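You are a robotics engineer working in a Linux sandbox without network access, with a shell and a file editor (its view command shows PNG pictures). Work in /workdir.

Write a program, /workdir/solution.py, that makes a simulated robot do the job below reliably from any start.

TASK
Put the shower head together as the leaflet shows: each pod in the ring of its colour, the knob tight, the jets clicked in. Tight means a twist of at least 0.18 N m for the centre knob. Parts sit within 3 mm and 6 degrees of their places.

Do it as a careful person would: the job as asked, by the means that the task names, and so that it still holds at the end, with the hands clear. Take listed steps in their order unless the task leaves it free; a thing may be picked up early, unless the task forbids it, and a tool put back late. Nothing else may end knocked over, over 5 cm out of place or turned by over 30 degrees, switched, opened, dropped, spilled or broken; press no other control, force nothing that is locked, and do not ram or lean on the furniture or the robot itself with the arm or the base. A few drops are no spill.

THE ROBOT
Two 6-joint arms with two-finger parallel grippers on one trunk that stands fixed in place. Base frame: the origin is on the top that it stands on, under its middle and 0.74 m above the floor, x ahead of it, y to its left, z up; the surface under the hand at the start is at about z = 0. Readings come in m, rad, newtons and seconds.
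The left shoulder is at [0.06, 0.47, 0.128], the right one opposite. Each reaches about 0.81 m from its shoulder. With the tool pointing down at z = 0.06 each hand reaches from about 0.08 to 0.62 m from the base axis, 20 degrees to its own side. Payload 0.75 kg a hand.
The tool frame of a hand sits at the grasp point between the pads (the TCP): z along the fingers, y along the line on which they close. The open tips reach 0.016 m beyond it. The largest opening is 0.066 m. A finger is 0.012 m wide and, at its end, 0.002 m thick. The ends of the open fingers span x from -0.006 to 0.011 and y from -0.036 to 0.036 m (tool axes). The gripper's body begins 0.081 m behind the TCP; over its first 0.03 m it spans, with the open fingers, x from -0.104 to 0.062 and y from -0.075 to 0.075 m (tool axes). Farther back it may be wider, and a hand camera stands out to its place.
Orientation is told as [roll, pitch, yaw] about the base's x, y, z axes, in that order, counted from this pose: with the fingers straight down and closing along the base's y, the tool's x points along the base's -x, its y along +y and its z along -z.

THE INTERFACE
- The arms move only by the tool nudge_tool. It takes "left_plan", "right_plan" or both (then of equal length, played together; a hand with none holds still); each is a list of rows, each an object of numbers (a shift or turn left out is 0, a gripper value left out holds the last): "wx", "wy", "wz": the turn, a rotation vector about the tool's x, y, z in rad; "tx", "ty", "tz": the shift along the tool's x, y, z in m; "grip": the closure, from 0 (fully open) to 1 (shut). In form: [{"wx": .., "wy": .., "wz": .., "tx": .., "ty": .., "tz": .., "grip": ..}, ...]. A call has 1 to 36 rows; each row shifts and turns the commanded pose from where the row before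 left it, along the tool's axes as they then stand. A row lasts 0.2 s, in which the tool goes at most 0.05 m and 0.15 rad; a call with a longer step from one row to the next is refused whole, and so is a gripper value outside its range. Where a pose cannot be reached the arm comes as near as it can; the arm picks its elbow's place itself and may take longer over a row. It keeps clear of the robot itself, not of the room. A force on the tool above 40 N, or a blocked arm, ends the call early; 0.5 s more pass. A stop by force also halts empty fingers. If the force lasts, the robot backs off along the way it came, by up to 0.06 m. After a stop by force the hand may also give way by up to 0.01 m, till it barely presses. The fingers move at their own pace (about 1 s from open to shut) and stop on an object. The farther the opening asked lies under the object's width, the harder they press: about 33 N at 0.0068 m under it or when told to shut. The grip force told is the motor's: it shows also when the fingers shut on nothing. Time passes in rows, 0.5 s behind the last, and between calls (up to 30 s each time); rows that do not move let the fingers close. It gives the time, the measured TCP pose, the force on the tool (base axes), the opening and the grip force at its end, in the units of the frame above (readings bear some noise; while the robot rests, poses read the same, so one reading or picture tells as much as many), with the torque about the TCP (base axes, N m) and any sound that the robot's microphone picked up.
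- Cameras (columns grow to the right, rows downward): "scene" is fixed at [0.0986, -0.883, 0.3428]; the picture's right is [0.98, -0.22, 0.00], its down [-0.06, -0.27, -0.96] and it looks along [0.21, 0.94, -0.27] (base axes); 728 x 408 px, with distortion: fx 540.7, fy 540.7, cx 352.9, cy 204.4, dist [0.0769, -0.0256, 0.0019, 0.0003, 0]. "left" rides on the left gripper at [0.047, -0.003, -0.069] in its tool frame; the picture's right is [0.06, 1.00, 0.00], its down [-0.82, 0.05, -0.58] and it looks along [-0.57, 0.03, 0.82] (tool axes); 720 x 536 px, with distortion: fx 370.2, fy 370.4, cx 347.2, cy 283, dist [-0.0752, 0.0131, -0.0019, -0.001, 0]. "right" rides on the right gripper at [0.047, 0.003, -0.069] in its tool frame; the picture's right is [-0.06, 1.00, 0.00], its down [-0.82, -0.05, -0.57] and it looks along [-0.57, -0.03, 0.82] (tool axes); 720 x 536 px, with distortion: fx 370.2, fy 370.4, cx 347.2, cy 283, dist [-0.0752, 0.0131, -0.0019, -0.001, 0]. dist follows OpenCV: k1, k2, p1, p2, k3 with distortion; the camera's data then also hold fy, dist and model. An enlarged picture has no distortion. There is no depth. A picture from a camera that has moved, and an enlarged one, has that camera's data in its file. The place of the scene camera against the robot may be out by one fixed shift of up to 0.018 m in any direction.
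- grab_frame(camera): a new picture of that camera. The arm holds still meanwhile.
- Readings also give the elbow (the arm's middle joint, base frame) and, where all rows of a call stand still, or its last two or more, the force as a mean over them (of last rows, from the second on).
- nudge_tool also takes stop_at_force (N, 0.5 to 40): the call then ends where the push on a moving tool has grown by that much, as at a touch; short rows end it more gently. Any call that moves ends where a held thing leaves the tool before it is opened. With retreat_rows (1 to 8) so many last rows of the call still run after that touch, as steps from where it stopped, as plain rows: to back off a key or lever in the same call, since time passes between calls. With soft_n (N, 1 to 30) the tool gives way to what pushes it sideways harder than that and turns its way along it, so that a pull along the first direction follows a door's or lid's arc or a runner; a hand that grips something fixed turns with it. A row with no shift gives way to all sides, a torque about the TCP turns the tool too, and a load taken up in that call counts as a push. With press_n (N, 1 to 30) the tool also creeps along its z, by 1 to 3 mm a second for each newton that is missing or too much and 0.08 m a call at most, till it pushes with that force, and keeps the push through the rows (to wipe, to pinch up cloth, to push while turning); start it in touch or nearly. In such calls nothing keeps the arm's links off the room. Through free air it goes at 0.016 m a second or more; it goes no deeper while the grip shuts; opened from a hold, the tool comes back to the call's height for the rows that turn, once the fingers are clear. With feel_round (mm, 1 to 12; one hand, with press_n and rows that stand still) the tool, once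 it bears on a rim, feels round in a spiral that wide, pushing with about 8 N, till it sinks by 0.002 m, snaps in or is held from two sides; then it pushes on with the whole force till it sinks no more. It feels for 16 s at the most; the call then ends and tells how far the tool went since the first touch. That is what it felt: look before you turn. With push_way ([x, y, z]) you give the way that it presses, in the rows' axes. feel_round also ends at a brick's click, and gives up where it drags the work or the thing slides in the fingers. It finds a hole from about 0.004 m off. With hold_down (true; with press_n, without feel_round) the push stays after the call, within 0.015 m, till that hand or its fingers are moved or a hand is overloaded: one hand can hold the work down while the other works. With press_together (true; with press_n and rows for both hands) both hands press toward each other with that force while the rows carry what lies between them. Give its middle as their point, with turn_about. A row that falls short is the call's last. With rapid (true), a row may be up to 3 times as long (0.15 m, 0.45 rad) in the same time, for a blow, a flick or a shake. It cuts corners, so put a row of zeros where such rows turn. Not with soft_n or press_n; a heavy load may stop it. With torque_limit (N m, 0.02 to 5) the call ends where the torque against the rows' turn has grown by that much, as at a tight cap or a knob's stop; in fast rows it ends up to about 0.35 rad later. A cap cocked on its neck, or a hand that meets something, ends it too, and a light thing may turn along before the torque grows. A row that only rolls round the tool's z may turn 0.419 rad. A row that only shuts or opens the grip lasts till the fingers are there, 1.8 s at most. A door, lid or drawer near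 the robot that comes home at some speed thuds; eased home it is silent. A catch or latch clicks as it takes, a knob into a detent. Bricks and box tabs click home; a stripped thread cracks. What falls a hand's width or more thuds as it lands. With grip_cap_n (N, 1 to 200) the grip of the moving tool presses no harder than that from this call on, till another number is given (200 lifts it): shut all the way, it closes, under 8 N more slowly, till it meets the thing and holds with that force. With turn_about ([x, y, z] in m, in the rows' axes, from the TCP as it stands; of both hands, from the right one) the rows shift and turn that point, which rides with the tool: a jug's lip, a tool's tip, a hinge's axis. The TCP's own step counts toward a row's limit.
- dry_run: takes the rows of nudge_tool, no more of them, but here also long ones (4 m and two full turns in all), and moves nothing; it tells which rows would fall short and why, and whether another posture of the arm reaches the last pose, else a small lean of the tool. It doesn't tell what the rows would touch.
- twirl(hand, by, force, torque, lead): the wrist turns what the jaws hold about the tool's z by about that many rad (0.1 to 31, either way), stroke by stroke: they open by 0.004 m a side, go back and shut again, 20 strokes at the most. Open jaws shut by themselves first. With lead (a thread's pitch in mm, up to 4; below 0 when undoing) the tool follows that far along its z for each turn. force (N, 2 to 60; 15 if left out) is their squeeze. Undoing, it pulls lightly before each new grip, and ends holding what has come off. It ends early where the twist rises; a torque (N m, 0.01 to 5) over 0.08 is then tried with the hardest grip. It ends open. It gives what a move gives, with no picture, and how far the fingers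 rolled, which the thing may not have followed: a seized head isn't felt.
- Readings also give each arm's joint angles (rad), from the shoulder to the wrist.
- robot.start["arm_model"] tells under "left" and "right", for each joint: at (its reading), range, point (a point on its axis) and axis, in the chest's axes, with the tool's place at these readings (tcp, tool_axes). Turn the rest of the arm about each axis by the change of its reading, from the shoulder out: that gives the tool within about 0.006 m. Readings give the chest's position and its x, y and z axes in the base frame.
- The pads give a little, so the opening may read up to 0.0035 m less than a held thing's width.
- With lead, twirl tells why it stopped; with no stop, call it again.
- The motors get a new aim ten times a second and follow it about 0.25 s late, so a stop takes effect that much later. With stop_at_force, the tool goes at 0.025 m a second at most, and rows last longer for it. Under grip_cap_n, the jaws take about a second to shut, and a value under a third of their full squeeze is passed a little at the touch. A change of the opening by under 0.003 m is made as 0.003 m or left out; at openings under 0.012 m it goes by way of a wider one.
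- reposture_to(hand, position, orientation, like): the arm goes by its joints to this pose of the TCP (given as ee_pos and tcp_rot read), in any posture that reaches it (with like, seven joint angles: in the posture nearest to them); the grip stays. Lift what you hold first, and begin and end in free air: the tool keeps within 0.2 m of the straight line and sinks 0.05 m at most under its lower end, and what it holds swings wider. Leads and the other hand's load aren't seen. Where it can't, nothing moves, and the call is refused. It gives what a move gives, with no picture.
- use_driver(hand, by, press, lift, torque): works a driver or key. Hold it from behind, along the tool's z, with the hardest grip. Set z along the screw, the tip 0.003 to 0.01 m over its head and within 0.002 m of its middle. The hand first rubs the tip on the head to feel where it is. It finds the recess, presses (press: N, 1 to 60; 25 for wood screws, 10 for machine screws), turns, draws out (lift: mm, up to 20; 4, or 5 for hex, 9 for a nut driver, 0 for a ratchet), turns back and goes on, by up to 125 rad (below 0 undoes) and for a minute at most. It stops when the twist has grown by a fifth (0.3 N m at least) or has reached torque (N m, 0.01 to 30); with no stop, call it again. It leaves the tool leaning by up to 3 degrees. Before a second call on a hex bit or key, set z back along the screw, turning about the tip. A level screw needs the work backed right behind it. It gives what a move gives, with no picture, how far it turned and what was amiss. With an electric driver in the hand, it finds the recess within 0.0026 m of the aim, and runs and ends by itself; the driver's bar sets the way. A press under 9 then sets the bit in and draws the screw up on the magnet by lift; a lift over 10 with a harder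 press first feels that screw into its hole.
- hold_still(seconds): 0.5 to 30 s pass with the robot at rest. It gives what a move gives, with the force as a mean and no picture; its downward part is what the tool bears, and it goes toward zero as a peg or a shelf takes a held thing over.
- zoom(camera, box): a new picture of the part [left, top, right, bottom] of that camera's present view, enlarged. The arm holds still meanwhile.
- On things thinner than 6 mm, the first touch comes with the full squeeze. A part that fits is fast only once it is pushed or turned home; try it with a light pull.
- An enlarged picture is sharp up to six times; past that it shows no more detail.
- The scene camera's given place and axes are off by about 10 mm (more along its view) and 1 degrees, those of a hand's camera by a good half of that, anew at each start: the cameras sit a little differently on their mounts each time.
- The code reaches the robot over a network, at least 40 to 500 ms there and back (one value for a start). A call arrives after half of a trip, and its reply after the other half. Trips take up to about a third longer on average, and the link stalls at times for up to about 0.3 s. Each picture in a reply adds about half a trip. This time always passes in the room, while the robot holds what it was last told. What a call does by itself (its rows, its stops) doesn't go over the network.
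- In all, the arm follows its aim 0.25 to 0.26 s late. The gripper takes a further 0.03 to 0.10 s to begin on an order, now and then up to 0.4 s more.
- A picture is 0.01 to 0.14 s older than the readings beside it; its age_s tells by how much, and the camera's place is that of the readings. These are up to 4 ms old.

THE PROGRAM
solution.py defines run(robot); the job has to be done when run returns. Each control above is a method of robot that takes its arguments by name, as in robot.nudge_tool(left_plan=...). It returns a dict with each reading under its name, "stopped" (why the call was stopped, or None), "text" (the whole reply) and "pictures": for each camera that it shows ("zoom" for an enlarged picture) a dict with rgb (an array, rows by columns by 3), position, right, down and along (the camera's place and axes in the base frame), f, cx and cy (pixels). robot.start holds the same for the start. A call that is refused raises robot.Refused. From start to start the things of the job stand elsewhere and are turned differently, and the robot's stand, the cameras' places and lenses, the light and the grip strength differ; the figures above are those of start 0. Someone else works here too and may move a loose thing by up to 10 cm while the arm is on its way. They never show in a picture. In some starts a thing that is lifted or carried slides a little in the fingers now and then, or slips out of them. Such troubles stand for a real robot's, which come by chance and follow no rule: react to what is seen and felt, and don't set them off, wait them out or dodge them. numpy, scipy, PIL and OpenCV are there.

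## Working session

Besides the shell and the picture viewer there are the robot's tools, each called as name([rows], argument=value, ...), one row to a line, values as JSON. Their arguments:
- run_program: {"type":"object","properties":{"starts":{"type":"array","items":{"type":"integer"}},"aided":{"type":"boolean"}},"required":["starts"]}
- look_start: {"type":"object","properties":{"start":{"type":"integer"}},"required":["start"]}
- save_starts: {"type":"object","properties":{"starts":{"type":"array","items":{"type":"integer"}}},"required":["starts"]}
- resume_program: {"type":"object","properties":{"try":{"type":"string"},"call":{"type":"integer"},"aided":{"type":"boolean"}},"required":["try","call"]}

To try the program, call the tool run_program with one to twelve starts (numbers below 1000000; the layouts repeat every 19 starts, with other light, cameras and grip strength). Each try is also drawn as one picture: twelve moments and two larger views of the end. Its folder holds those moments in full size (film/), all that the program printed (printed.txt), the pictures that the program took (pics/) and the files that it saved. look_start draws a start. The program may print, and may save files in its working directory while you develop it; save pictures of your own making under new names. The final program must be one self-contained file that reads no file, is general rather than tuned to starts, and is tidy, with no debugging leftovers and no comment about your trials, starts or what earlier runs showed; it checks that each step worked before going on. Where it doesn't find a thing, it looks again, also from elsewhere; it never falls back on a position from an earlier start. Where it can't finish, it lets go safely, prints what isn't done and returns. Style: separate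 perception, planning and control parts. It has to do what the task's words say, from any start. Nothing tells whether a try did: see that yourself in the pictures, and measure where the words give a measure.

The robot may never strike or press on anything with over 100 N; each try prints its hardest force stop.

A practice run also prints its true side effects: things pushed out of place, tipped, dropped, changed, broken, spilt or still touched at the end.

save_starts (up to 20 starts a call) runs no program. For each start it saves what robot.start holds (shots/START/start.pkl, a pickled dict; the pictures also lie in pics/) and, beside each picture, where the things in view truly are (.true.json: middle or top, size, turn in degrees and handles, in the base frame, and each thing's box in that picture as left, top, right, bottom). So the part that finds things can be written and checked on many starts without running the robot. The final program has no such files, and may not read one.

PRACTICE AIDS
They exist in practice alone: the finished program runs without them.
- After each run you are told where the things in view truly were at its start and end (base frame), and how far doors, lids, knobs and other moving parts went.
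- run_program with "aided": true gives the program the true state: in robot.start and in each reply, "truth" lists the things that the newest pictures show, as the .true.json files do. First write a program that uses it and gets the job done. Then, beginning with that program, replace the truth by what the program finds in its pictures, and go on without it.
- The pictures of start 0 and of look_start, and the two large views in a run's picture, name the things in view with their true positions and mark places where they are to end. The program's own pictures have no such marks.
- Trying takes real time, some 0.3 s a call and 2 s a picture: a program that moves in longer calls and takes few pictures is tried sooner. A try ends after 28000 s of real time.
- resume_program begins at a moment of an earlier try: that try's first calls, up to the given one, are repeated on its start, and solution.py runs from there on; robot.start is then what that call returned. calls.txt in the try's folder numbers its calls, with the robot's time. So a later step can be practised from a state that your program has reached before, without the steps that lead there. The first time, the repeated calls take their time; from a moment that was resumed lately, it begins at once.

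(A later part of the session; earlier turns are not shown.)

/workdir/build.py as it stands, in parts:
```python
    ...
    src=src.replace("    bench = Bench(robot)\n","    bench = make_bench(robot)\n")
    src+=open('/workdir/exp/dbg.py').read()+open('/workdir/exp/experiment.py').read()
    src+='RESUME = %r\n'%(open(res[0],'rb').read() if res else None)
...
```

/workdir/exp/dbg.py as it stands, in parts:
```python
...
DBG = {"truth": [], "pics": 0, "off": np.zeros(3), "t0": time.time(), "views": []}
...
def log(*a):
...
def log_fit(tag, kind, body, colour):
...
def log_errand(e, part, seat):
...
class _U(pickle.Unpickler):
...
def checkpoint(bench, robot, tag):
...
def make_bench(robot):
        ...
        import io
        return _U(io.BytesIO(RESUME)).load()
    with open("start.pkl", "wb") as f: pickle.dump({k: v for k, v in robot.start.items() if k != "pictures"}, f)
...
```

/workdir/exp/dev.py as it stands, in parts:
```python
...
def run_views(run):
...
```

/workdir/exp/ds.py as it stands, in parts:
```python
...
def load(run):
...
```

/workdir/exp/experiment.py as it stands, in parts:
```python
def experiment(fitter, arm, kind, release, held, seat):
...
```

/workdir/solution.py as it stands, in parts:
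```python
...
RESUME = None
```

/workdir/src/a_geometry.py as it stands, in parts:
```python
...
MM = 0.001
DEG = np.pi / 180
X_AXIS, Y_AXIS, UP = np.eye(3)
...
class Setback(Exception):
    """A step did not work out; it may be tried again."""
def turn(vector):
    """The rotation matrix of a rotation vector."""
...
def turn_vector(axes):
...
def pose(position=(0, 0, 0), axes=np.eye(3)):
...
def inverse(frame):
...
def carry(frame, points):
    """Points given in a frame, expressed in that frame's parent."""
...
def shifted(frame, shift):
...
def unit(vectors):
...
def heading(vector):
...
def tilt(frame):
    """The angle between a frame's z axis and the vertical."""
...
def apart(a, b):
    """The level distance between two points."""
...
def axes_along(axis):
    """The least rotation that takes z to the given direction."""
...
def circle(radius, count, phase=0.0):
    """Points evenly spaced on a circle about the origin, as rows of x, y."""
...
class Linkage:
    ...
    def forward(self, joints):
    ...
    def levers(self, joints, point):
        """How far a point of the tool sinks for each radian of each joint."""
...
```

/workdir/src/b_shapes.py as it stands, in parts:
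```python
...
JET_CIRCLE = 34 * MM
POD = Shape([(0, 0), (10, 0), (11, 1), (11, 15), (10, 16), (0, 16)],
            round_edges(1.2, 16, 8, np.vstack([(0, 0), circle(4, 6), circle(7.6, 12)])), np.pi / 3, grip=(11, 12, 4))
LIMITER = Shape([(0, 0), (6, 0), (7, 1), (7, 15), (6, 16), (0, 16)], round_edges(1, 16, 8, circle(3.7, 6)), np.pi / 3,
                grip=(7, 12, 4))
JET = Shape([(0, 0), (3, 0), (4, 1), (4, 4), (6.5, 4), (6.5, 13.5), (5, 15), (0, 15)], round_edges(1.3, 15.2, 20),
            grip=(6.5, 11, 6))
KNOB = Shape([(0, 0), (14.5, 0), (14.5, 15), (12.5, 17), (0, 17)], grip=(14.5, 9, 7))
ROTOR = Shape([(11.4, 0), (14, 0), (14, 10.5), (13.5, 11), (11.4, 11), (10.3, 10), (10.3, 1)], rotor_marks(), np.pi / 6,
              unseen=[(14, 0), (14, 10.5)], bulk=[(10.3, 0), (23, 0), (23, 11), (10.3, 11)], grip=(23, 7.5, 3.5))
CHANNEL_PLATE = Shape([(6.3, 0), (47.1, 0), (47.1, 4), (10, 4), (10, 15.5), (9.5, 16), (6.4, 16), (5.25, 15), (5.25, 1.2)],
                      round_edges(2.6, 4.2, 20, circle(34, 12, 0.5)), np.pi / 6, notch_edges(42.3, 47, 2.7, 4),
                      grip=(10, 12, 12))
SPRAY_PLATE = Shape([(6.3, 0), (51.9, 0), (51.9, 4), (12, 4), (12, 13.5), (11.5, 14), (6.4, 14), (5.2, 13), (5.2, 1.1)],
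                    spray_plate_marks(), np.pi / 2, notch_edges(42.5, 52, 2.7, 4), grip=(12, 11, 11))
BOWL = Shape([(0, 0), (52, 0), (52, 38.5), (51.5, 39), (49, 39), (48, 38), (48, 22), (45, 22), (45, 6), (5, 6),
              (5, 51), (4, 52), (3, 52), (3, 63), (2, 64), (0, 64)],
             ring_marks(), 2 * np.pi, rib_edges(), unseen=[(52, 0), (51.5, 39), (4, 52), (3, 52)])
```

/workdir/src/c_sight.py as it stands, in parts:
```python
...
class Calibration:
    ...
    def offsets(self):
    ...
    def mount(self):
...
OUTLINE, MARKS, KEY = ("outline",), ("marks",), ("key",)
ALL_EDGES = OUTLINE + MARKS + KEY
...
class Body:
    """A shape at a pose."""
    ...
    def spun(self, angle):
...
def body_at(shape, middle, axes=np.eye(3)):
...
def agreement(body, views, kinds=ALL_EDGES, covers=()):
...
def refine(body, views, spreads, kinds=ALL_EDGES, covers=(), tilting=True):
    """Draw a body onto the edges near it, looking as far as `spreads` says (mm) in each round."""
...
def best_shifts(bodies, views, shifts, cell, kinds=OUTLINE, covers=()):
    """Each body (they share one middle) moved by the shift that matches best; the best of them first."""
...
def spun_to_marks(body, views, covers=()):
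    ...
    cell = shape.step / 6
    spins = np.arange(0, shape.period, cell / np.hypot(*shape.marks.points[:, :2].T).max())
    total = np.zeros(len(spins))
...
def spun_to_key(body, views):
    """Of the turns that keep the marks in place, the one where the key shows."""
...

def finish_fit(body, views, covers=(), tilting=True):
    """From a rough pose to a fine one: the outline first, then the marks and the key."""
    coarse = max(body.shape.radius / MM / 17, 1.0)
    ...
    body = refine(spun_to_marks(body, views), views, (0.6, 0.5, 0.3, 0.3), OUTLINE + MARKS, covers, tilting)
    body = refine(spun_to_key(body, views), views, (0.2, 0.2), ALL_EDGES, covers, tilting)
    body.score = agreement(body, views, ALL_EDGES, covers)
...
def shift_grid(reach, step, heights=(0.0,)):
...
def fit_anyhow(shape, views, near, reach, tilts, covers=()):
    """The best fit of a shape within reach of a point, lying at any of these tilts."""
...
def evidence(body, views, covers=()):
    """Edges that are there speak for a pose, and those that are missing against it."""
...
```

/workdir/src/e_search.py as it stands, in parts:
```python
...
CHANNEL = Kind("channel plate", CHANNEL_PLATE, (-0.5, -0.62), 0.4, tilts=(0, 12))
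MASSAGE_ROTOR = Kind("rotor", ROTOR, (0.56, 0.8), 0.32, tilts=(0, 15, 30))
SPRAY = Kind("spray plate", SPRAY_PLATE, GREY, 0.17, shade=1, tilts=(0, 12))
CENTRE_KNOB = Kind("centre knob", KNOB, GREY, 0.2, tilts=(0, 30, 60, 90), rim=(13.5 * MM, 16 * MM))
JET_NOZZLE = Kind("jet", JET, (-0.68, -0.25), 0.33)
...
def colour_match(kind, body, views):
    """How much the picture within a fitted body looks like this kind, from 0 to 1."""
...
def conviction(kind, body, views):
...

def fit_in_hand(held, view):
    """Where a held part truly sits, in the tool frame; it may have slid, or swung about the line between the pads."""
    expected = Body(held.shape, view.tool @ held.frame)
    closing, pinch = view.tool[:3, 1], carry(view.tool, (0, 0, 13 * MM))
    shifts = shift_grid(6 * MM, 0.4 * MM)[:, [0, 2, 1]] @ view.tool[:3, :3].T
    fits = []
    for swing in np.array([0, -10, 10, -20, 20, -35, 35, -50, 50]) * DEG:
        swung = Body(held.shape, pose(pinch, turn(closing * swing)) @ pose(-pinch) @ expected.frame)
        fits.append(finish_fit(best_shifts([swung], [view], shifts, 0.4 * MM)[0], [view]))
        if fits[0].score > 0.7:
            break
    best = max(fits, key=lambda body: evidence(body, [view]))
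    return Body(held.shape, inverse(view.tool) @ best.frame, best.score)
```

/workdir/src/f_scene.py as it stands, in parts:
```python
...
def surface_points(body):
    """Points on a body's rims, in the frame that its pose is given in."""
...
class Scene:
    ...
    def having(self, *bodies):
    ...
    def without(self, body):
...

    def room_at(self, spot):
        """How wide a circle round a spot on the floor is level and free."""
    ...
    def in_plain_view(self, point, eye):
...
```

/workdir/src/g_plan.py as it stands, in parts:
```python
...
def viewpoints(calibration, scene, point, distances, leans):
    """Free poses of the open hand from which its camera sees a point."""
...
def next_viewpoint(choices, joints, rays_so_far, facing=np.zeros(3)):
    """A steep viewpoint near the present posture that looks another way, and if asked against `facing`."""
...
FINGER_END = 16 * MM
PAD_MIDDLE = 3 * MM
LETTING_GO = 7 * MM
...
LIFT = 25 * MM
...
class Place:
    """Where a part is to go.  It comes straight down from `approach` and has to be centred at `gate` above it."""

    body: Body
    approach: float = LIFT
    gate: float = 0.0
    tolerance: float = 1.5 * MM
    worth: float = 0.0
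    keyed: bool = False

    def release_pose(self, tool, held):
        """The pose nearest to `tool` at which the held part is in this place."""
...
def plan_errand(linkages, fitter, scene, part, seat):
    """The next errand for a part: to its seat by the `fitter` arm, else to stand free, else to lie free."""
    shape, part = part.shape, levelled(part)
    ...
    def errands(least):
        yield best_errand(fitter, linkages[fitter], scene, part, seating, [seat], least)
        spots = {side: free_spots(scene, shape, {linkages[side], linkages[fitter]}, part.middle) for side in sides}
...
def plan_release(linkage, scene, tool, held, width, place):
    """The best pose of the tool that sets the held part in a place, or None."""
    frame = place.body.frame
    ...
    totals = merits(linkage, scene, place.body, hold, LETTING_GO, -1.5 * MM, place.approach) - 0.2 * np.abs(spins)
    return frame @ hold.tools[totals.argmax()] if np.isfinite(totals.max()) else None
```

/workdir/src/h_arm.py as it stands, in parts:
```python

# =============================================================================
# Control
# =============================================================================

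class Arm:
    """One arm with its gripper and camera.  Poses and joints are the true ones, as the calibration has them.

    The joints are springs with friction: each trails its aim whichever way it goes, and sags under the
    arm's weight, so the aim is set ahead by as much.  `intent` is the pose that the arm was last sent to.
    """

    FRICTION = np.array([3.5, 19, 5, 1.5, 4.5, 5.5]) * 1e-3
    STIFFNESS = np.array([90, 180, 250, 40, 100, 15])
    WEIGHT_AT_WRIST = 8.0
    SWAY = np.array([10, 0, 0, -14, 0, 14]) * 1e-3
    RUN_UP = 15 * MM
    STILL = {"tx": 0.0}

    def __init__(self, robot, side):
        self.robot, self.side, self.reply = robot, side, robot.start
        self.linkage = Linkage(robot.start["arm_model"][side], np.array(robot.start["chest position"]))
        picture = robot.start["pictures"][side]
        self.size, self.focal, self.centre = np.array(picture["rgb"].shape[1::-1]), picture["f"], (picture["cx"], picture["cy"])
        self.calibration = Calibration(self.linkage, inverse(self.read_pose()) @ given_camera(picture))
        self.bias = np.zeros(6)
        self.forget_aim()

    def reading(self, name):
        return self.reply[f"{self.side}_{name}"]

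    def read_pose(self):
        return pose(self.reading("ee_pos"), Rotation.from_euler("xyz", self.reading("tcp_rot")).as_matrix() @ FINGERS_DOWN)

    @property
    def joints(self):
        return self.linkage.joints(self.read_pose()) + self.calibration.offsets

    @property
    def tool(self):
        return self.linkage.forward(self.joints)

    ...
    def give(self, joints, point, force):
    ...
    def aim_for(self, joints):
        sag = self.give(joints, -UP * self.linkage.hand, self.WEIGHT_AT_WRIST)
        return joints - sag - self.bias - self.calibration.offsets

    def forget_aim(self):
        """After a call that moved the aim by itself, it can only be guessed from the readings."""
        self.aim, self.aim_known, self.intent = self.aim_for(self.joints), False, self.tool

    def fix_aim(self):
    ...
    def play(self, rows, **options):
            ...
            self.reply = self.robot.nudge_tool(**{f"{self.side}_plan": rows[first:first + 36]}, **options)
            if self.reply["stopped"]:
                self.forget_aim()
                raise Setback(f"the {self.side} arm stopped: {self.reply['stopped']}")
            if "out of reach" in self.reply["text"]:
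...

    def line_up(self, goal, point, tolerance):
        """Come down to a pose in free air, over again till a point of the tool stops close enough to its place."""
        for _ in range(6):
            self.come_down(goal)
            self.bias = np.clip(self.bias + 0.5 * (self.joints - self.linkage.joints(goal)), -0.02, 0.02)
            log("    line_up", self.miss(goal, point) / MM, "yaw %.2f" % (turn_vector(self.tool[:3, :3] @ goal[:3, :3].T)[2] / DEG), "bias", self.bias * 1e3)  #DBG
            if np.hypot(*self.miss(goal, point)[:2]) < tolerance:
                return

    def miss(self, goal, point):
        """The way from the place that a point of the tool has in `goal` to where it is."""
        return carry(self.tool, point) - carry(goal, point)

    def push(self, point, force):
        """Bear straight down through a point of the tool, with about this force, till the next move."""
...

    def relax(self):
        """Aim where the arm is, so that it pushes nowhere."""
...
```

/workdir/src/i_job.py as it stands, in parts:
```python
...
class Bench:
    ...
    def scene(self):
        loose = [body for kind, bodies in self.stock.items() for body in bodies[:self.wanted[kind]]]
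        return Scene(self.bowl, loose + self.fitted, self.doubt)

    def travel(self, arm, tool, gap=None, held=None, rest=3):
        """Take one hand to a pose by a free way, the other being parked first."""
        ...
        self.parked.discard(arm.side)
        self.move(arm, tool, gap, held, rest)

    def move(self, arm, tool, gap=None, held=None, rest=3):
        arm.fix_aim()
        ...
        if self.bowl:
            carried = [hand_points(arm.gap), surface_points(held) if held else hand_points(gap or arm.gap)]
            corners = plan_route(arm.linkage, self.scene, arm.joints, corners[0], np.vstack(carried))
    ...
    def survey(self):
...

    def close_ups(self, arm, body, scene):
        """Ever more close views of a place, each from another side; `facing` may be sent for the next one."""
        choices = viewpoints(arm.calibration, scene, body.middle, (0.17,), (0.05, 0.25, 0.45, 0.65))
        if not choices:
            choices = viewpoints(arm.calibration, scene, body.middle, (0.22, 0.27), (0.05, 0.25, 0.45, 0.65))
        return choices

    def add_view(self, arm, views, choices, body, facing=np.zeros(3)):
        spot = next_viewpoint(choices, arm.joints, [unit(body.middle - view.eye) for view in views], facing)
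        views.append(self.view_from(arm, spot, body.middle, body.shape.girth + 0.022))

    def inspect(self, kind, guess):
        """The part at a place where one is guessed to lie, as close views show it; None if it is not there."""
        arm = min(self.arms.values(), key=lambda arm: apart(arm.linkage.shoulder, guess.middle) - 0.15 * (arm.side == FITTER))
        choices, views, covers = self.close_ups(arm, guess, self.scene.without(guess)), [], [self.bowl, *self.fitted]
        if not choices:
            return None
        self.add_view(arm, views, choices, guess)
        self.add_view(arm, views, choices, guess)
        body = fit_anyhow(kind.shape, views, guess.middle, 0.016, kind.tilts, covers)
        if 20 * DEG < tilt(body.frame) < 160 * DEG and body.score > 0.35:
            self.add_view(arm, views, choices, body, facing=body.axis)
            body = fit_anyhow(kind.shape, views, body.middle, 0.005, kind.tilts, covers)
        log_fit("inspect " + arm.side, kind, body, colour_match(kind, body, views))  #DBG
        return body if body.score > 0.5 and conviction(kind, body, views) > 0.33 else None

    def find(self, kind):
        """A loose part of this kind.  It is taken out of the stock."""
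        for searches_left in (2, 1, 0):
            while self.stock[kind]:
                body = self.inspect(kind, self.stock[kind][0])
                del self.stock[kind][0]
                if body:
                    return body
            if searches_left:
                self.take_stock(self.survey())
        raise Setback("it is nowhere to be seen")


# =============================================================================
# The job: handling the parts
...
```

View /workdir/v/a.jpg

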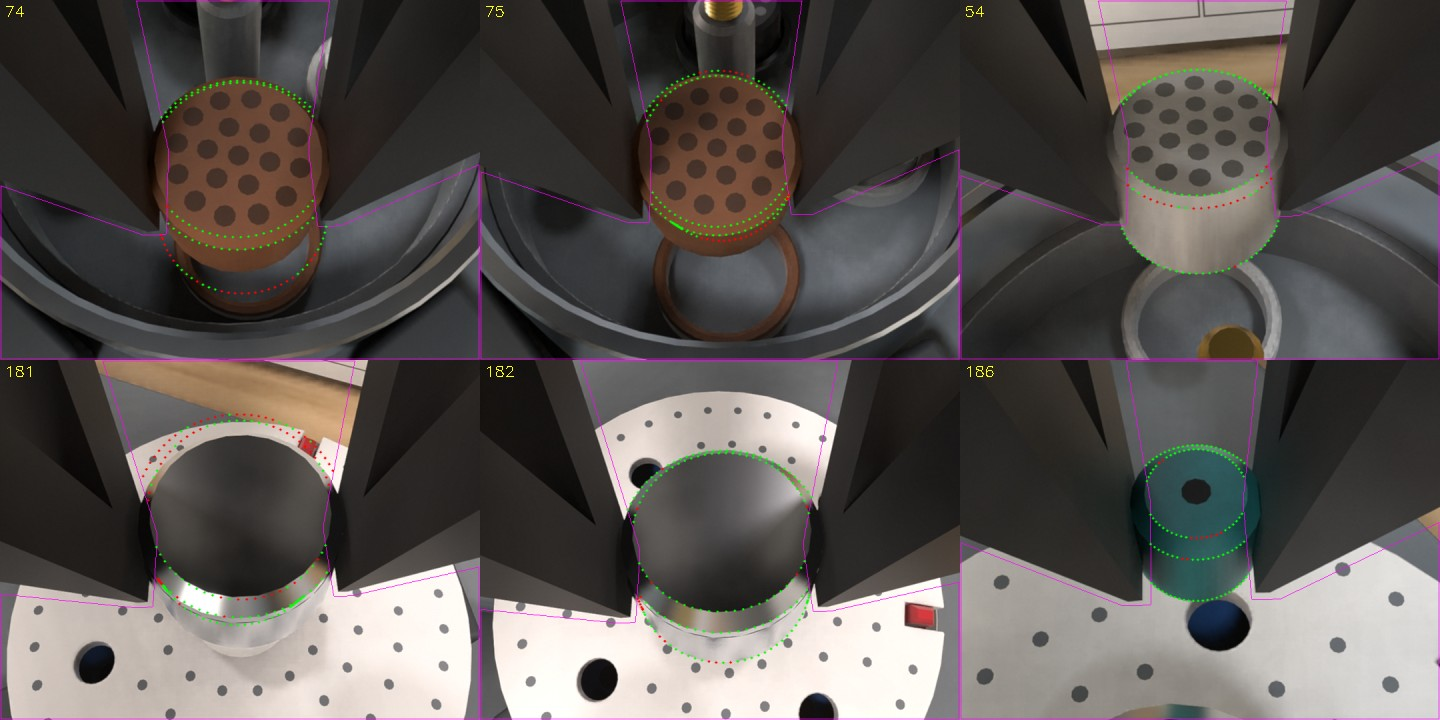

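```bash
cd /workdir && cat > exp/hand_set.py <<'EOF'
from dev import *
import re
SH={'flow limiter':LIMITER,'white pod':POD,'black pod':POD,'brown pod':POD,'channel plate':CHANNEL_PLATE,'rotor':ROTOR,'spray plate':SPRAY_PLATE,'centre knob':KNOB,'jet':JET}
def hand_cases(runs):
    out=[]
    for r in runs:
        g=run_views(r);kind=None;exp=None;last=''
        for l in open(r+'/printed.txt'):
            m=re.search(r'===== (.*?) t=',l)
            if m: kind=m.group(1)
            if ' gap ' in l and 'EXP' not in l: exp=None
            m=re.search(r'p(\d+)\]\s+in hand (\S+) \[(.*?)\] -> \[(.*?)\] axis \[(.*?)\] -> \[(.*?)\]',l)
            if m:
                a=[np.array(m.group(k).split(),float) for k in(3,4,5,6)]
                if exp is None: exp=body_at(SH[kind],a[0]*MM,axes_along(unit(a[2])))
                out.append((r[-6:]+' p'+m.group(1),kind,g,int(m.group(1)),exp,float(m.group(2)),a[1],a[3]))
    return out
EOF
cat > exp/t20.py <<'EOF'
from hand_set import *
def fit2(held, view):
    expected = Body(held.shape, view.tool @ held.frame)
    closing, pinch = view.tool[:3, 1], carry(view.tool, (0, 0, 13 * MM))
    fits=[]
    for swing in np.array([0, -6, 6,-12,12]) * DEG:
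        swung = Body(held.shape, pose(pinch, turn(closing * swing)) @ pose(-pinch) @ expected.frame)
        for reach in (1.6,3.2,6):
            shifts = shift_grid(reach * MM, 0.2 * MM)[:, [0, 2, 1]] @ view.tool[:3, :3].T
            g=best_shifts([swung], [view], shifts, 0.25 * MM)[0]
            f=finish_fit(g,[view]); f.tag=(round(swing/DEG),reach); f.ev=evidence(f,[view]); fits.append(f)
    return fits
for name,kind,g,k,exp,sc,mid,ax in hand_cases(['runs/015_start4','runs/015_start7']):
    if 'plate' in kind: continue
    v=g(k);t=time.time();fits=fit2(exp,v)
    b=max(fits,key=lambda f:f.ev);h=Body(b.shape,inverse(v.tool)@b.frame)
    good=[f.tag for f in fits if np.linalg.norm(f.middle-b.middle)<.5*MM]
    print(name,kind[:6],'old %.2f new %.2f'%(sc,b.score),'d',((h.middle-exp.middle)/MM).round(1),'ax',((h.axis-exp.axis)/DEG).round(1)[:2],len(good),good[:2],'%.1fs'%(time.time()-t))
EOF
cd exp >/dev/null; cd ..; python exp/t20.py
```

```text
start4 p48 flow l old 0.86 new 0.86 d [-0.5  0.1 -2.8] ax [-0.4  0. ] 10 [(0, 1.6), (0, 3.2)] 0.5s
start4 p54 white  old 0.85 new 0.85 d [-0.   0.1 -2.4] ax [-0.2  0.1] 15 [(0, 1.6), (0, 3.2)] 0.5s
start4 p60 black  old 0.87 new 0.88 d [ 0.1 -0.1  0.4] ax [0.8 0.5] 3 [(0, 1.6), (0, 3.2)] 0.5s
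start4 p64 black  old 0.84 new 0.84 d [ 0.9  0.1 -0.7] ax [-0.6  0.2] 12 [(0, 1.6), (0, 3.2)] 0.5s
start4 p70 brown  old 0.87 new 0.86 d [-0.2 -0.   0.5] ax [ 0.4 -0.5] 3 [(0, 1.6), (0, 3.2)] 0.5s
start4 p74 brown  old 0.66 new 0.87 d [ 0.1  0.2 -0.4] ax [ 0.  -0.1] 6 [(0, 1.6), (0, 3.2)] 0.5s
start4 p75 brown  old 0.72 new 0.88 d [ 0.1  0.1 -0.4] ax [0.2 0.1] 6 [(0, 1.6), (0, 3.2)] 0.5s
start4 p76 brown  old 0.72 new 0.89 d [ 0.1  0.1 -0.4] ax [-0.2 -0.1] 4 [(0, 1.6), (0, 3.2)] 0.5s
start4 p99 rotor old 0.80 new 0.80 d [-3.   0.2  2. ] ax [0.9 0.1] 4 [(0, 1.6), (0, 3.2)] 0.4s
start4 p166 centre old 0.78 new 0.76 d [ 0.1  0.2 -0.7] ax [-0.9 -0.2] 8 [(0, 1.6), (0, 3.2)] 0.4s
start4 p176 centre old 0.77 new 0.78 d [ 0.   0.1 -0.4] ax [ 3.1 -0. ] 8 [(0, 1.6), (0, 3.2)] 0.3s
start4 p186 jet old 0.82 new 0.82 d [-0.5  0.2 -0.9] ax [ 0.5 -0.5] 12 [(0, 1.6), (0, 3.2)] 0.4s
start4 p190 jet old 0.80 new 0.80 d [-0.2  0.1  0.2] ax [-0.3  1.1] 9 [(0, 1.6), (0, 3.2)] 0.4s
start4 p194 jet old 0.79 new 0.78 d [-0.2  0.1 -1.3] ax [-0.1  0.3] 10 [(0, 1.6), (0, 3.2)] 0.4s
start7 p48 flow l old 0.79 new 0.79 d [-0.8 -0.2 -0.9] ax [-0.1 -0.1] 9 [(0, 1.6), (0, 3.2)] 0.4s
start7 p54 white  old 0.88 new 0.87 d [-0.6  0.2  0.7] ax [-0.2 -0.2] 3 [(0, 1.6), (0, 3.2)] 0.5s
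start7 p58 white  old 0.84 new 0.84 d [-0.9 -0.2 -0.9] ax [-0.3 -0.1] 11 [(0, 1.6), (0, 3.2)] 0.5s
start7 p115 black  old 0.88 new 0.88 d [-0.1  0.2 -0. ] ax [-0.  -0.1] 3 [(0, 1.6), (0, 3.2)] 0.5s
start7 p119 black  old 0.86 new 0.86 d [-1.2 -0.2 -0.9] ax [-0.1  0.1] 11 [(0, 1.6), (0, 3.2)] 0.5s
start7 p125 brown  old 0.88 new 0.88 d [ 1.2 -0.2 -2.2] ax [-0.4  0.5] 15 [(0, 1.6), (0, 3.2)] 0.5s
start7 p165 rotor old 0.82 new 0.82 d [ 0.2 -0.2 -0.3] ax [0. 0.] 6 [(0, 1.6), (0, 3.2)] 0.5s
start7 p169 rotor old 0.78 new 0.77 d [-0.3 -0.2 -0.8] ax [ 1.4 -0.3] 6 [(0, 1.6), (0, 3.2)] 0.4s
start7 p181 centre old 0.53 new 0.75 d [-0.  -0.2 -0.4] ax [-0.7 -0.2] 5 [(0, 1.6), (0, 3.2)] 0.3s
start7 p182 centre old 0.78 new 0.79 d [-0.  -0.2 -0.5] ax [-0.8 -0.4] 8 [(0, 1.6), (0, 3.2)] 0.3s
start7 p183 centre old 0.54 new 0.75 d [-0.  -0.2 -0.5] ax [-0.7 -0.3] 4 [(0, 1.6), (0, 3.2)] 0.3s
```

```bash
cd /workdir
python - <<'EOF'
s=open('src/c_sight.py').read()
s=s.replace("spins = np.arange(0, shape.period, cell /","spins = np.arange(-shape.period / 2, shape.period / 2, cell /")
s=s.replace('''def finish_fit(body, views, covers=(), tilting=True):
    """From a rough pose to a fine one: the outline first, then the marks and the key."""''','''def finish_fit(body, views, covers=(), tilting=True, key_known=False):
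    """From a rough pose to a fine one: the outline first, then the marks and the key."""''')
s=s.replace("body = refine(spun_to_key(body, views), views,","body = refine(body if key_known else spun_to_key(body, views), views,")
open('src/c_sight.py','w').write(s)

s=open('src/e_search.py').read()
a=s.index('def fit_in_hand')
s=s[:a]+'''def fit_in_hand(held, view):
    """Where a held part truly sits, in the tool frame; it may have slid, or swung about the line between the pads."""
    closing, pinch = view.tool[:3, 1], carry(view.tool, (0, 0, 14 * MM))
    fits = []
    for swing, reach in [(0, 1.6), (0, 3.2), *product((0, -8, 8, -16, 16, -28, 28, -45, 45), (7,))]:
        swung = Body(held.shape, pose(pinch, turn(closing * swing * DEG)) @ pose(-pinch) @ view.tool @ held.frame)
        shifts = shift_grid(reach * MM, 0.2 * MM)[:, [0, 2, 1]] @ view.tool[:3, :3].T
        fits.append(finish_fit(best_shifts([swung], [view], shifts, 0.25 * MM)[0], [view], key_known=True))
    between_pads = [body for body in fits if abs((body.middle - pinch) @ closing) < MM] or fits
    best = max(between_pads, key=lambda body: evidence(body, [view]))
    return Body(held.shape, inverse(view.tool) @ best.frame, best.score)


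def refit(body, views, covers):
    """A level body that may have been nudged a little."""
    moved = best_shifts([body], views, shift_grid(6 * MM, 0.4 * MM), 0.4 * MM, ALL_EDGES, covers)[0]
    moved = refine(moved, views, (0.7, 0.5), OUTLINE, covers, tilting=False)
    moved = max((moved.spun(spin) for spin in np.arange(-6, 6.1, 0.5) * DEG), key=lambda body: evidence(body, views, covers))
    moved = refine(moved, views, (0.4, 0.3, 0.2), ALL_EDGES, covers, tilting=False)
    return Body(body.shape, moved.frame, agreement(moved, views, ALL_EDGES, covers))
'''
open('src/e_search.py','w').write(s)

s=open('src/b_shapes.py').read()
s=s.replace("grip=(11, 12, 4)","grip=(11, 13, 3.5)").replace("grip=(7, 12, 4)","grip=(7, 13, 3.5)").replace("grip=(6.5, 11, 6)","grip=(6.5, 11.5, 6)")
open('src/b_shapes.py','w').write(s)

s=open('src/h_arm.py').read()
s=s.replace("        self.bias = np.zeros(6)\n","        self.held = None\n").replace("joints - sag - self.bias - self.calibration.offsets","joints - sag - self.calibration.offsets")
s=s.replace("`intent` is the pose that the arm was last sent to.","`intent` is the pose that the arm was last sent to,\n    and `held` the part in its fingers, in the tool frame.")
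a=s.index('    def line_up');b=s.index('    def miss')
s=s[:a]+'''    def line_up(self, goal, point, tolerance):
        """Come down to a pose in free air, over again till a point of the tool stops close enough to its place."""
        allowance = np.zeros(3)
        for gain in (0.7, 0.5, 0.4, 0.3, 0.3, 0.3, 0.3):
            self.come_down(shifted(goal, allowance))
            log("    line_up", self.miss(goal, point) / MM, "yaw %.2f" % (turn_vector(self.tool[:3, :3] @ goal[:3, :3].T)[2] / DEG), "elbow %.2f" % self.joints[2])  #DBG
            if np.hypot(*self.miss(goal, point)[:2]) < tolerance:
                return
            allowance -= gain * np.clip(self.miss(goal, point), -4 * MM, 4 * MM)
            tolerance *= 1.1

'''+s[b:]
a=s.index('    def push');b=s.index('    def relax')
s=s[:a]+'''    def pushing_aim(self, joints, point, force):
        lead = self.give(joints, point, force)
        return self.aim_for(joints) + lead + np.clip(self.linkage.levers(joints, point) / 0.1, -1, 1) * self.FRICTION

    def push(self, point, force):
        """Bear straight down through a point of the tool, with about this force, till the next move."""
        self.play(self.rows_to(self.pushing_aim(self.joints, point, force), 5 * MM) + [self.STILL] * 5)

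    def rock(self, point, force, radius, twist):
        """Bear down, and go once round a small circle about the intended place, twisting to and fro."""
        centre = shifted(self.intent, UP * self.miss(self.intent, point)[2])
        pivot, rows = carry(centre, point), []
        for shift in [*circle(radius, 10), (radius, 0), (0, 0)]:
            tool = pose(pivot + (*shift, 0), turn(UP * twist * shift[1] / radius)) @ pose(-pivot) @ centre
            rows += self.rows_to(self.pushing_aim(self.linkage.joints(tool), point, force), 0.04) + [self.STILL]
        self.play(rows + [self.STILL] * 3)

    def roll(self, angle, step=0.4, rest=2, **options):
        """Turn the hand about its own axis."""
        count = int(abs(angle) / step) + 1
        self.aim = self.aim + np.eye(6)[5] * angle
        self.play([{"wz": float(angle / count)}] * count + [self.STILL] * rest, **options)

'''+s[b:]
s=s.replace('''            if self.reply["stopped"]:
                self.forget_aim()
''','''            if self.reply["stopped"]:
                self.forget_aim()
''')
s=s.replace('''        """After a call that moved the aim by itself, it can only be guessed from the readings."""
        self.aim, self.aim_known, self.intent = self.aim_for(self.joints), False, self.tool
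''','''        """A call that is stopped sets the aim to where the arm then is, which the readings tell only roughly."""
        self.aim, self.aim_known, self.intent = self.linkage.joints(self.read_pose()), False, self.tool
''')
s=s.replace('''            self.forget_aim()
            aim = self.linkage.forward(self.aim)''','''            self.aim = self.aim_for(self.joints)
            aim = self.linkage.forward(self.aim)''')
open('src/h_arm.py','w').write(s)

s=open('src/i_job.py').read()
a=s.index('    def close_ups');b=s.index('# =============================================================================\n# The job: handling')
s=s[:a]+'''    def close_ups(self, arm, body, scene):
        """Viewpoints for a close look at a body."""
        leans = (0.05, 0.25, 0.45, 0.65)
        return (viewpoints(arm.calibration, scene, body.middle, (0.17,), leans)
                or viewpoints(arm.calibration, scene, body.middle, (0.22, 0.27), leans))

    def add_view(self, arm, views, choices, body, facing=np.zeros(3)):
        spot = next_viewpoint(choices, arm.joints, [unit(body.middle - view.eye) for view in views], facing)
        views.append(self.view_from(arm, spot, body.middle, body.shape.girth + 0.022))

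    def inspect(self, kind, guess):
        """The part at a place where one is guessed to lie, as close views show it; None if it is not there."""
        arm = min(self.arms.values(), key=lambda arm: apart(arm.linkage.shoulder, guess.middle) - 0.15 * (arm.side == FITTER))
        choices, views, covers = self.close_ups(arm, guess, self.scene.without(guess)), [], [self.bowl, *self.fitted]
        if not choices:
            return None
        for _ in range(3 if len(kind.shape.key) else 2):
            self.add_view(arm, views, choices, guess)
        body = fit_anyhow(kind.shape, views, guess.middle, 0.016, kind.tilts, covers)
        if 20 * DEG < tilt(body.frame) < 160 * DEG and body.score > 0.35:
            self.add_view(arm, views, choices, body, facing=body.axis)
            body = fit_anyhow(kind.shape, views, body.middle, 0.005, kind.tilts, covers)
        log_fit("inspect " + arm.side, kind, body, colour_match(kind, body, views))  #DBG
        return body if body.score > 0.5 and conviction(kind, body, views) > 0.33 else None

    def find(self, kind):
        """A part of this kind that is not yet fitted.  It is put first in the stock."""
        for searches_left in (2, 1, 0):
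            while self.stock[kind]:
                body = self.inspect(kind, self.stock[kind][0])
                del self.stock[kind][0]
                if body:
                    self.stock[kind].insert(0, body)
                    return body
            if searches_left:
                self.take_stock(self.survey())
        raise Setback("it is nowhere to be seen")

    def look_over_work(self, spot):
        """Two views of the bowl that show a spot in it.  The bowl is not fixed, so they also tell anew where it stands."""
        arm, views = self.arms[FITTER], []
        choices = [choice for choice in self.close_ups(arm, self.bowl, self.scene.having())
                   if self.scene.in_plain_view(spot, carry(choice.tool, arm.calibration.mount[:3, 3]))]
        for _ in range(2):
            self.add_view(arm, views, choices or self.close_ups(arm, self.bowl, self.scene), self.bowl)
        return views

    def follow_bowl(self, views, loose=()):
        """Take up a small move of the bowl, as its spray plate shows it if that is on."""
        mark = next((body for body in self.fitted if body.shape is SPRAY_PLATE), self.bowl)
        seen = refit(mark, views, [body for body in (*self.fitted, *loose) if body is not mark])
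        move = seen.frame @ inverse(mark.frame)
        log("   bowl %.2f" % seen.score, (seen.middle - mark.middle) / MM, "%.2f" % (turn_vector(move[:3, :3])[2] / DEG), "heading %.2f" % (heading(seen.frame[:3, 0]) / DEG))  #DBG
        if seen.score > 0.4:
            for body in (self.bowl, *self.fitted):
                body.frame = move @ body.frame


'''+'''# =============================================================================
# The job: handling the parts
# =============================================================================

PINCH = np.array([PAD_MIDDLE, 0, 13 * MM])


def centred(held):
    """A held part as the pads will have set it: between them, and square to them."""
    axis = held.axis * (0, 1, 0) if abs(held.axis[1]) > 0.7 else held.axis * (1, 0, 1)
    axes = turn(np.cross(held.axis, unit(axis))) @ held.frame[:3, :3]
    return body_at(held.shape, held.middle * (1, 0, 1), axes)


class Handler:
    """Takes one part with one arm, and sets it down somewhere."""

    def __init__(self, bench, kind, errand):
        self.bench, self.kind, self.errand = bench, kind, errand
        self.arm, self.part = bench.arms[errand.side], bench.stock[kind][0]

    def holding(self):
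        return self.arm.held is not None and -5 * MM < self.arm.gap - self.errand.width < 2 * MM

    def take_hold(self):
        bench, arm, part, errand = self.bench, self.arm, self.part, self.errand
        bench.travel(arm, shifted(errand.grasp, UP * LIFT), errand.opening)
        view = arm.look(part.middle, part.shape.girth + 0.01)
        seen = best_shifts([part], [view], shift_grid(4 * MM, 0.2 * MM), 0.3 * MM, ALL_EDGES, [bench.bowl, *bench.fitted])[0]
        log("  hover", "%.2f" % seen.score, (seen.middle - part.middle) / MM)  #DBG
        if seen.score < 0.25:
            raise Setback("it is no longer where it was")
        grasp = shifted(errand.grasp, seen.middle - part.middle)
        arm.line_up(shifted(grasp, UP * (LIFT - Arm.RUN_UP + 3 * MM)), PINCH, 1.2 * MM)
        arm.sink(arm.miss(grasp, PINCH)[2] - 3 * MM)
        for too_high in (7 * MM, 4 * MM):
            if arm.miss(grasp, PINCH)[2] > too_high:
                raise Setback("the fingers met something")
            if arm.miss(grasp, PINCH)[2] > MM:
                arm.sink(arm.miss(grasp, PINCH)[2] - 0.5 * MM)
        log("  at grasp", arm.miss(grasp, PINCH) / MM)  #DBG
        arm.set_gap(0)
        arm.held = centred(Body(part.shape, inverse(arm.tool) @ seen.frame))
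        log("  gap %.1f %.1f" % (arm.gap / MM, errand.width / MM), arm.reading("gripper_force"), arm.miss(grasp, PINCH) / MM)  #DBG
        if not self.holding():
            raise Setback("the fingers missed it")
        del bench.stock[self.kind][0]

    def lift(self, height=LIFT):
        self.arm.glide(shifted(self.arm.tool, UP * height))

    def look_in_hand(self):
        """See anew how the part sits in the fingers; returns how far it has moved in them."""
        arm, before = self.arm, self.arm.held
        if not self.holding():
            raise Setback("it slipped out of the fingers")
        seen = fit_in_hand(before, arm.look(carry(arm.tool, before.middle), before.shape.girth + 0.012))
        log("  in hand %.2f" % seen.score, before.middle / MM, "->", seen.middle / MM, "axis", before.axis / DEG, "->", seen.axis / DEG)  #DBG
        if seen.score > 0.5:
            arm.held = seen
        return np.linalg.norm(arm.held.frame[:3, 3] - before.frame[:3, 3])

    def bring_over(self, place):
        """Bring the part to a stop just over a place's gate.  Returns the pose at which to let it go."""
        arm, release = self.arm, None
        for _ in range(5):
            nearest = None if release is None else place.release_pose(release, arm.held)
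            if nearest is None or np.linalg.norm(turn_vector(nearest[:3, :3] @ release[:3, :3].T)) > 4 * DEG:
                release = plan_release(arm.linkage, self.bench.scene, arm.tool, arm.held, self.errand.width, place)
                self.bench.travel(arm, shifted(release, UP * place.approach))
                self.look_in_hand()
                continue
            release = nearest
            arm.line_up(shifted(release, UP * (place.gate + 4 * MM)), arm.held.frame[:3, 3], place.tolerance)
            if self.look_in_hand() < place.tolerance:
                return release
        raise Setback("it does not sit still in the fingers")

    def lower(self, release, place):
        """Let the part down into its place, rocking it where it catches.  Returns whether it got there."""
        arm, foot = self.arm, self.arm.held.frame[:3, 3]

        def height():
            log("   lower", arm.miss(release, foot) / MM, arm.reading("force"), sounds(arm))  #DBG
            return arm.miss(release, foot)[2]

        rocks = [(2.5 * MM, 1.5 * DEG), (3.5 * MM, 2.5 * DEG), (4.5 * MM, 3.5 * DEG)] if place.gate else []
        while True:
            before = height()
            arm.sink(min(8 * MM, max(before + 1.5 * MM, 2 * MM)))
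            if height() < before - 4 * MM and height() > place.slack:
                continue
            arm.push(foot, 5 if place.gate else 1)
            stuck = height()
            while rocks and place.slack < height() > stuck - 1.5 * MM:
                arm.rock(foot, 3, *rocks.pop(0))
            if height() < place.slack or height() > min(stuck, before - 2.5 * MM) - 1.5 * MM:
                return height() < place.slack
            arm.intent = shifted(arm.intent, UP * arm.miss(arm.intent, foot)[2])

    def set_down(self, place):
        for _ in range(3):
            release = self.bring_over(place)
            if self.lower(release, place):
                return
            self.arm.glide(shifted(release, UP * place.approach))
            self.look_in_hand()
        raise Setback("it would not go down")

    def let_go(self, lift):
        """Open the fingers and lift them clear; the part goes back on the stock."""
        arm = self.arm
        if arm.held:
            self.bench.stock[self.kind].insert(0, Body(arm.held.shape, arm.tool @ arm.held.frame))
        arm.relax()
        arm.set_gap(max(self.errand.width + LETTING_GO, arm.gap))
        arm.held = None
        self.lift(lift)

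    def back_out(self):
        """After a setback: get clear, and put what is still held back where it lay."""
        if self.holding():
            self.lift()
            self.bench.travel(self.arm, shifted(self.errand.grasp, UP * LIFT))
            self.arm.come_down(shifted(self.errand.grasp, UP * 8 * MM))
            self.arm.sink(max(self.arm.miss(self.errand.grasp, PINCH)[2], MM))
        self.let_go(LIFT)


# =============================================================================
# The job: the leaflet's steps
# =============================================================================

@dataclass(frozen=True)
class Step:
    """A part and its seat.  Heights are in the bowl's frame, in mm; see Place for their meaning."""

    kind: Kind
    height: float
    gate: float
    approach: float
    slack: float = 1.7
    centre: tuple = (0, 0)

    def seat(self, bowl):
        shape = self.kind.shape
        return Place(Body(shape, bowl.frame @ pose((*self.centre, self.height * MM))), (self.approach - self.height) * MM,
                     (self.gate - self.height) * MM, self.slack * MM, 0.75 * MM, keyed=len(shape.key) > 0)


def leaflet_steps(rings):
    return [*(Step(kind, 6, gate=12, approach=47, slack=3, centre=tuple(centre)) for kind, centre in rings.items()),
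            Step(CHANNEL, 22, gate=52, approach=76),
            Step(MASSAGE_ROTOR, 26, gate=38, approach=76),
            Step(SPRAY, 39, gate=52, approach=76),
            Step(CENTRE_KNOB, 53, gate=64, approach=78, slack=8),
            *(Step(JET_NOZZLE, 39, gate=43, approach=62, slack=2.6, centre=tuple(centre)) for centre in circle(JET_CIRCLE, 4, 0.5))]


class Fitter:
    """Carries out the steps."""

    def __init__(self, bench):
        self.bench, self.handler = bench, None

    def seen_in_seat(self, step):
        """The part of a step as pictures show it in its seat, else None."""
        bench, shape = self.bench, step.kind.shape
        views = bench.look_over_work(carry(step.seat(bench.bowl).body.frame, UP * shape.height))
        bench.follow_bowl(views, [step.seat(bench.bowl).body])
        seat, covers = step.seat(bench.bowl), [bench.bowl, *bench.fitted]
        heights = np.arange(0, seat.slack, 0.5 * MM)
        guess = best_shifts([seat.body], views, shift_grid(1.2 * MM, 0.3 * MM, heights), 0.3 * MM, ALL_EDGES if seat.keyed else OUTLINE, covers)[0]
        body = finish_fit(guess, views, covers, key_known=True)
        log_fit("seat check", step.kind, body, colour_match(step.kind, body, views))  #DBG
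        log("   off seat", carry(inverse(seat.body.frame), body.frame[:3, 3]) / MM, "%.2f" % (tilt(inverse(seat.body.frame) @ body.frame) / DEG))  #DBG
        return body if body.score > 0.45 and conviction(step.kind, body, views) > 0.3 and seat.holds(body) else None

    def run_errand(self, step, directly):
        """Take the step's part one move toward its seat.  Returns whether it is thought to be there."""
        bench = self.bench
        part, seat = bench.find(step.kind), step.seat(bench.bowl)
        if seat.holds(part):
            return True
        errand = plan_errand(bench.linkages, FITTER, bench.scene.without(part), part, seat if directly else None)
        log_errand(errand, part, seat)  #DBG
        self.handler = Handler(bench, step.kind, errand)
        self.handler.take_hold()
        self.handler.lift(max(LIFT, bench.scene.rise_from_bowl(part)))
        self.handler.set_down(errand.place)
        if errand.place is seat and step.kind is CENTRE_KNOB:
            knob_experiment(self, self.handler, seat)  #DBG
        self.handler.let_go(errand.place.approach)
        if errand.place is seat and step.kind is JET_NOZZLE:
            jet_experiment(self, self.handler, step, seat)  #DBG
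        return errand.place is seat

    def fit(self, step):
        """Returns whether the step is done."""
        bench, setbacks = self.bench, 0
        for _ in range(12):
            self.handler = None
            try:
                if self.run_errand(step, directly=setbacks != 2):
                    body = self.seen_in_seat(step)
                    if not body:
                        raise Setback("it is not seen in its seat")
                    bench.note_fitted(step.kind, body if step.kind is SPRAY else step.seat(bench.bowl).body)
                    return True
                setbacks += setbacks == 2
            except Setback as trouble:
                log("SETBACK", trouble)  #DBG
                setbacks += 1
                if self.handler:
                    self.handler.back_out()
        return False


def run(robot):
    bench = Bench(robot)
    if not bench.stock:  #DBG
        bench.get_bearings()
    fitter = Fitter(bench)
    for k, step in enumerate(leaflet_steps(bench.rings)):
        if k < len(bench.fitted): continue  #DBG
        checkpoint(bench, robot, step.kind.name)  #DBG
        if not fitter.fit(step):
            return
'''
s=s.replace('''    def travel(self, arm, tool, gap=None, held=None, rest=3):''','''    def travel(self, arm, tool, gap=None, rest=3):''').replace("self.move(arm, tool, gap, held, rest)","self.move(arm, tool, gap, rest)").replace("def move(self, arm, tool, gap=None, held=None, rest=3):","def move(self, arm, tool, gap=None, rest=3):").replace("surface_points(held) if held else","surface_points(arm.held) if arm.held else")
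s=s.replace('''    def look_over_work(''','''    def note_fitted(self, kind, body):
        del self.stock[kind][0]
        self.wanted[kind] -= 1
        self.fitted.append(body)
        if kind is SPRAY:
            self.bowl.frame = body.frame @ pose(-UP * carry(inverse(self.bowl.frame), body.frame[:3, 3])[2])

    def look_over_work(''')
s=s.replace('''        loose = [body for kind, bodies in self.stock.items() for body in bodies[:self.wanted[kind]]]''','''        in_hand = [arm.held.shape for arm in self.arms.values() if arm.held]
        loose = [body for kind, bodies in self.stock.items() for body in bodies[:self.wanted[kind] - (kind is JET_NOZZLE and JET in in_hand)]]''')
s=s.replace("self.scene.having())","self.scene)")
open('src/i_job.py','w').write(s)

s=open('src/g_plan.py').read()
s=s.replace('''    """Where a part is to go.  It comes straight down from `approach` and has to be centred at `gate` above it."""
''','''    """Where a part is to go.

    It comes straight down from `approach` above it, has to be centred within `tolerance` at `gate` above it,
    and may come to rest up to `slack` above it.
    """
''').replace('''    gate: float = 0.0
    tolerance''','''    gate: float = 0.0
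    slack: float = 4 * MM
    tolerance''')
s=s.replace('''    def release_pose(self, tool, held):''','''    def holds(self, body):
        """Whether a body sits here."""
        local = inverse(self.body.frame) @ body.frame
        return (np.hypot(*local[:2, 3]) < 2 * MM and -2 * MM < local[2, 3] < self.slack
                and tilt(local) < np.clip(1.5 * MM / body.shape.girth, 2 * DEG, 6 * DEG))

    def release_pose(self, tool, held):''')
s=s.replace("        yield best_errand(fitter, linkages[fitter], scene, part, seating, [seat], least)","        yield seat and best_errand(fitter, linkages[fitter], scene, part, seating, [seat], least)")
s=s.replace('''to its seat by the `fitter` arm, else''','''to its seat (if given) by the `fitter` arm, else''')
s=s.replace('''that sets the held part in a place, or None."""''','''that sets the held part in a place."""''')
s=s.replace('''    return frame @ hold.tools[totals.argmax()] if np.isfinite(totals.max()) else None''','''    if not np.isfinite(totals.max()):
        raise Setback("it cannot be set down the way that it is held")
    return frame @ hold.tools[totals.argmax()]''')
open('src/g_plan.py','w').write(s)

s=open('src/f_scene.py').read()
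s=s.replace('''    def room_at(self, spot):''','''    def rise_from_bowl(self, body):
        """How far a body has to go straight up to be free of the bowl and its post."""
        if apart(body.middle, self.bowl.middle) > BOWL.girth:
            return 0.0
        top = BOWL.height if apart(body.middle, self.bowl.middle) < body.shape.girth + 8 * MM else 39 * MM
        return top + 8 * MM - self.local(surface_points(body))[:, 2].min()

    def room_at(self, spot):''')
open('src/f_scene.py','w').write(s)

open('exp/experiment.py','w').write('''def sounds(arm):
    return [l for l in arm.reply["text"].split("\\n") if not l.startswith(("left_", "right_", "chest", "clock", "right joints", "left joints", "stops so"))]
def tell(arm, tag, ref):
    log("   EXP", tag, (arm.tool[:3, 3] - ref) / MM, "roll %.3f/%.3f" % (arm.joints[5], arm.aim[5] + arm.calibration.offsets[5]), arm.reading("force"), arm.reading("moment"), "gap %.1f" % (arm.gap / MM), sounds(arm))
def knob_experiment(fitter, h, seat):
    arm = h.arm; foot = arm.held.frame[:3, 3]; ref = arm.tool[:3, 3].copy(); centre = arm.joints
    tell(arm, "start", ref)
    for k in range(10):
        arm.push(foot, 1.5)
        try:
            arm.roll(2.6 - arm.joints[5], torque_limit=0.12); tell(arm, "stroke", ref)
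        except Setback:
            tell(arm, "STOP", ref); break
        arm.relax(); arm.set_gap(0.036); arm.roll(-5.2); tell(arm, "back", ref); arm.set_gap(0)
    arm.look(seat.body.middle, 0.06)
    arm.set_gap(0.036); arm.roll(-1 - arm.joints[5]); arm.set_gap(0); tell(arm, "regrip", ref)
    for k in range(24):
        arm.roll(0.03, rest=5); tell(arm, "step", ref)
    arm.look(seat.body.middle, 0.06)
def jet_experiment(fitter, h, step, seat):
    arm = h.arm; axes = arm.tool[:3, :3]
    fitter.seen_in_seat(step); seat = step.seat(fitter.bench.bowl)
    tip = np.array([PAD_MIDDLE, 0, FINGER_END]); top = carry(seat.body.frame, UP * JET.height)
    goal = pose(top - axes @ tip, axes); ref = goal[:3, 3]
    fitter.bench.travel(arm, shifted(goal, UP * 0.022), 0.0)
    arm.line_up(shifted(goal, UP * 0.006), tip, 0.8 * MM); arm.sink(0.006); tell(arm, "on", ref)
    try:
        for f in (2, 5, 8, 11, 14, 17, 20, 23, 26):
            arm.push(tip, f); tell(arm, "press %d" % f, ref)
    except Setback: tell(arm, "STOP", ref)
    arm.relax(); tell(arm, "relaxed", ref); h.lift()
''')
s=open('exp/dbg.py').read()
s=s.replace("        return _U(io.BytesIO(RESUME)).load()","        b = _U(io.BytesIO(RESUME)).load()\n        for a in b.arms.values(): a.held = getattr(a, 'held', None)\n        return b")
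open('exp/dbg.py','w').write(s)
EOF
python build.py resume=runs/015_start4/state627.pkl
```

```text
2026 lines
```

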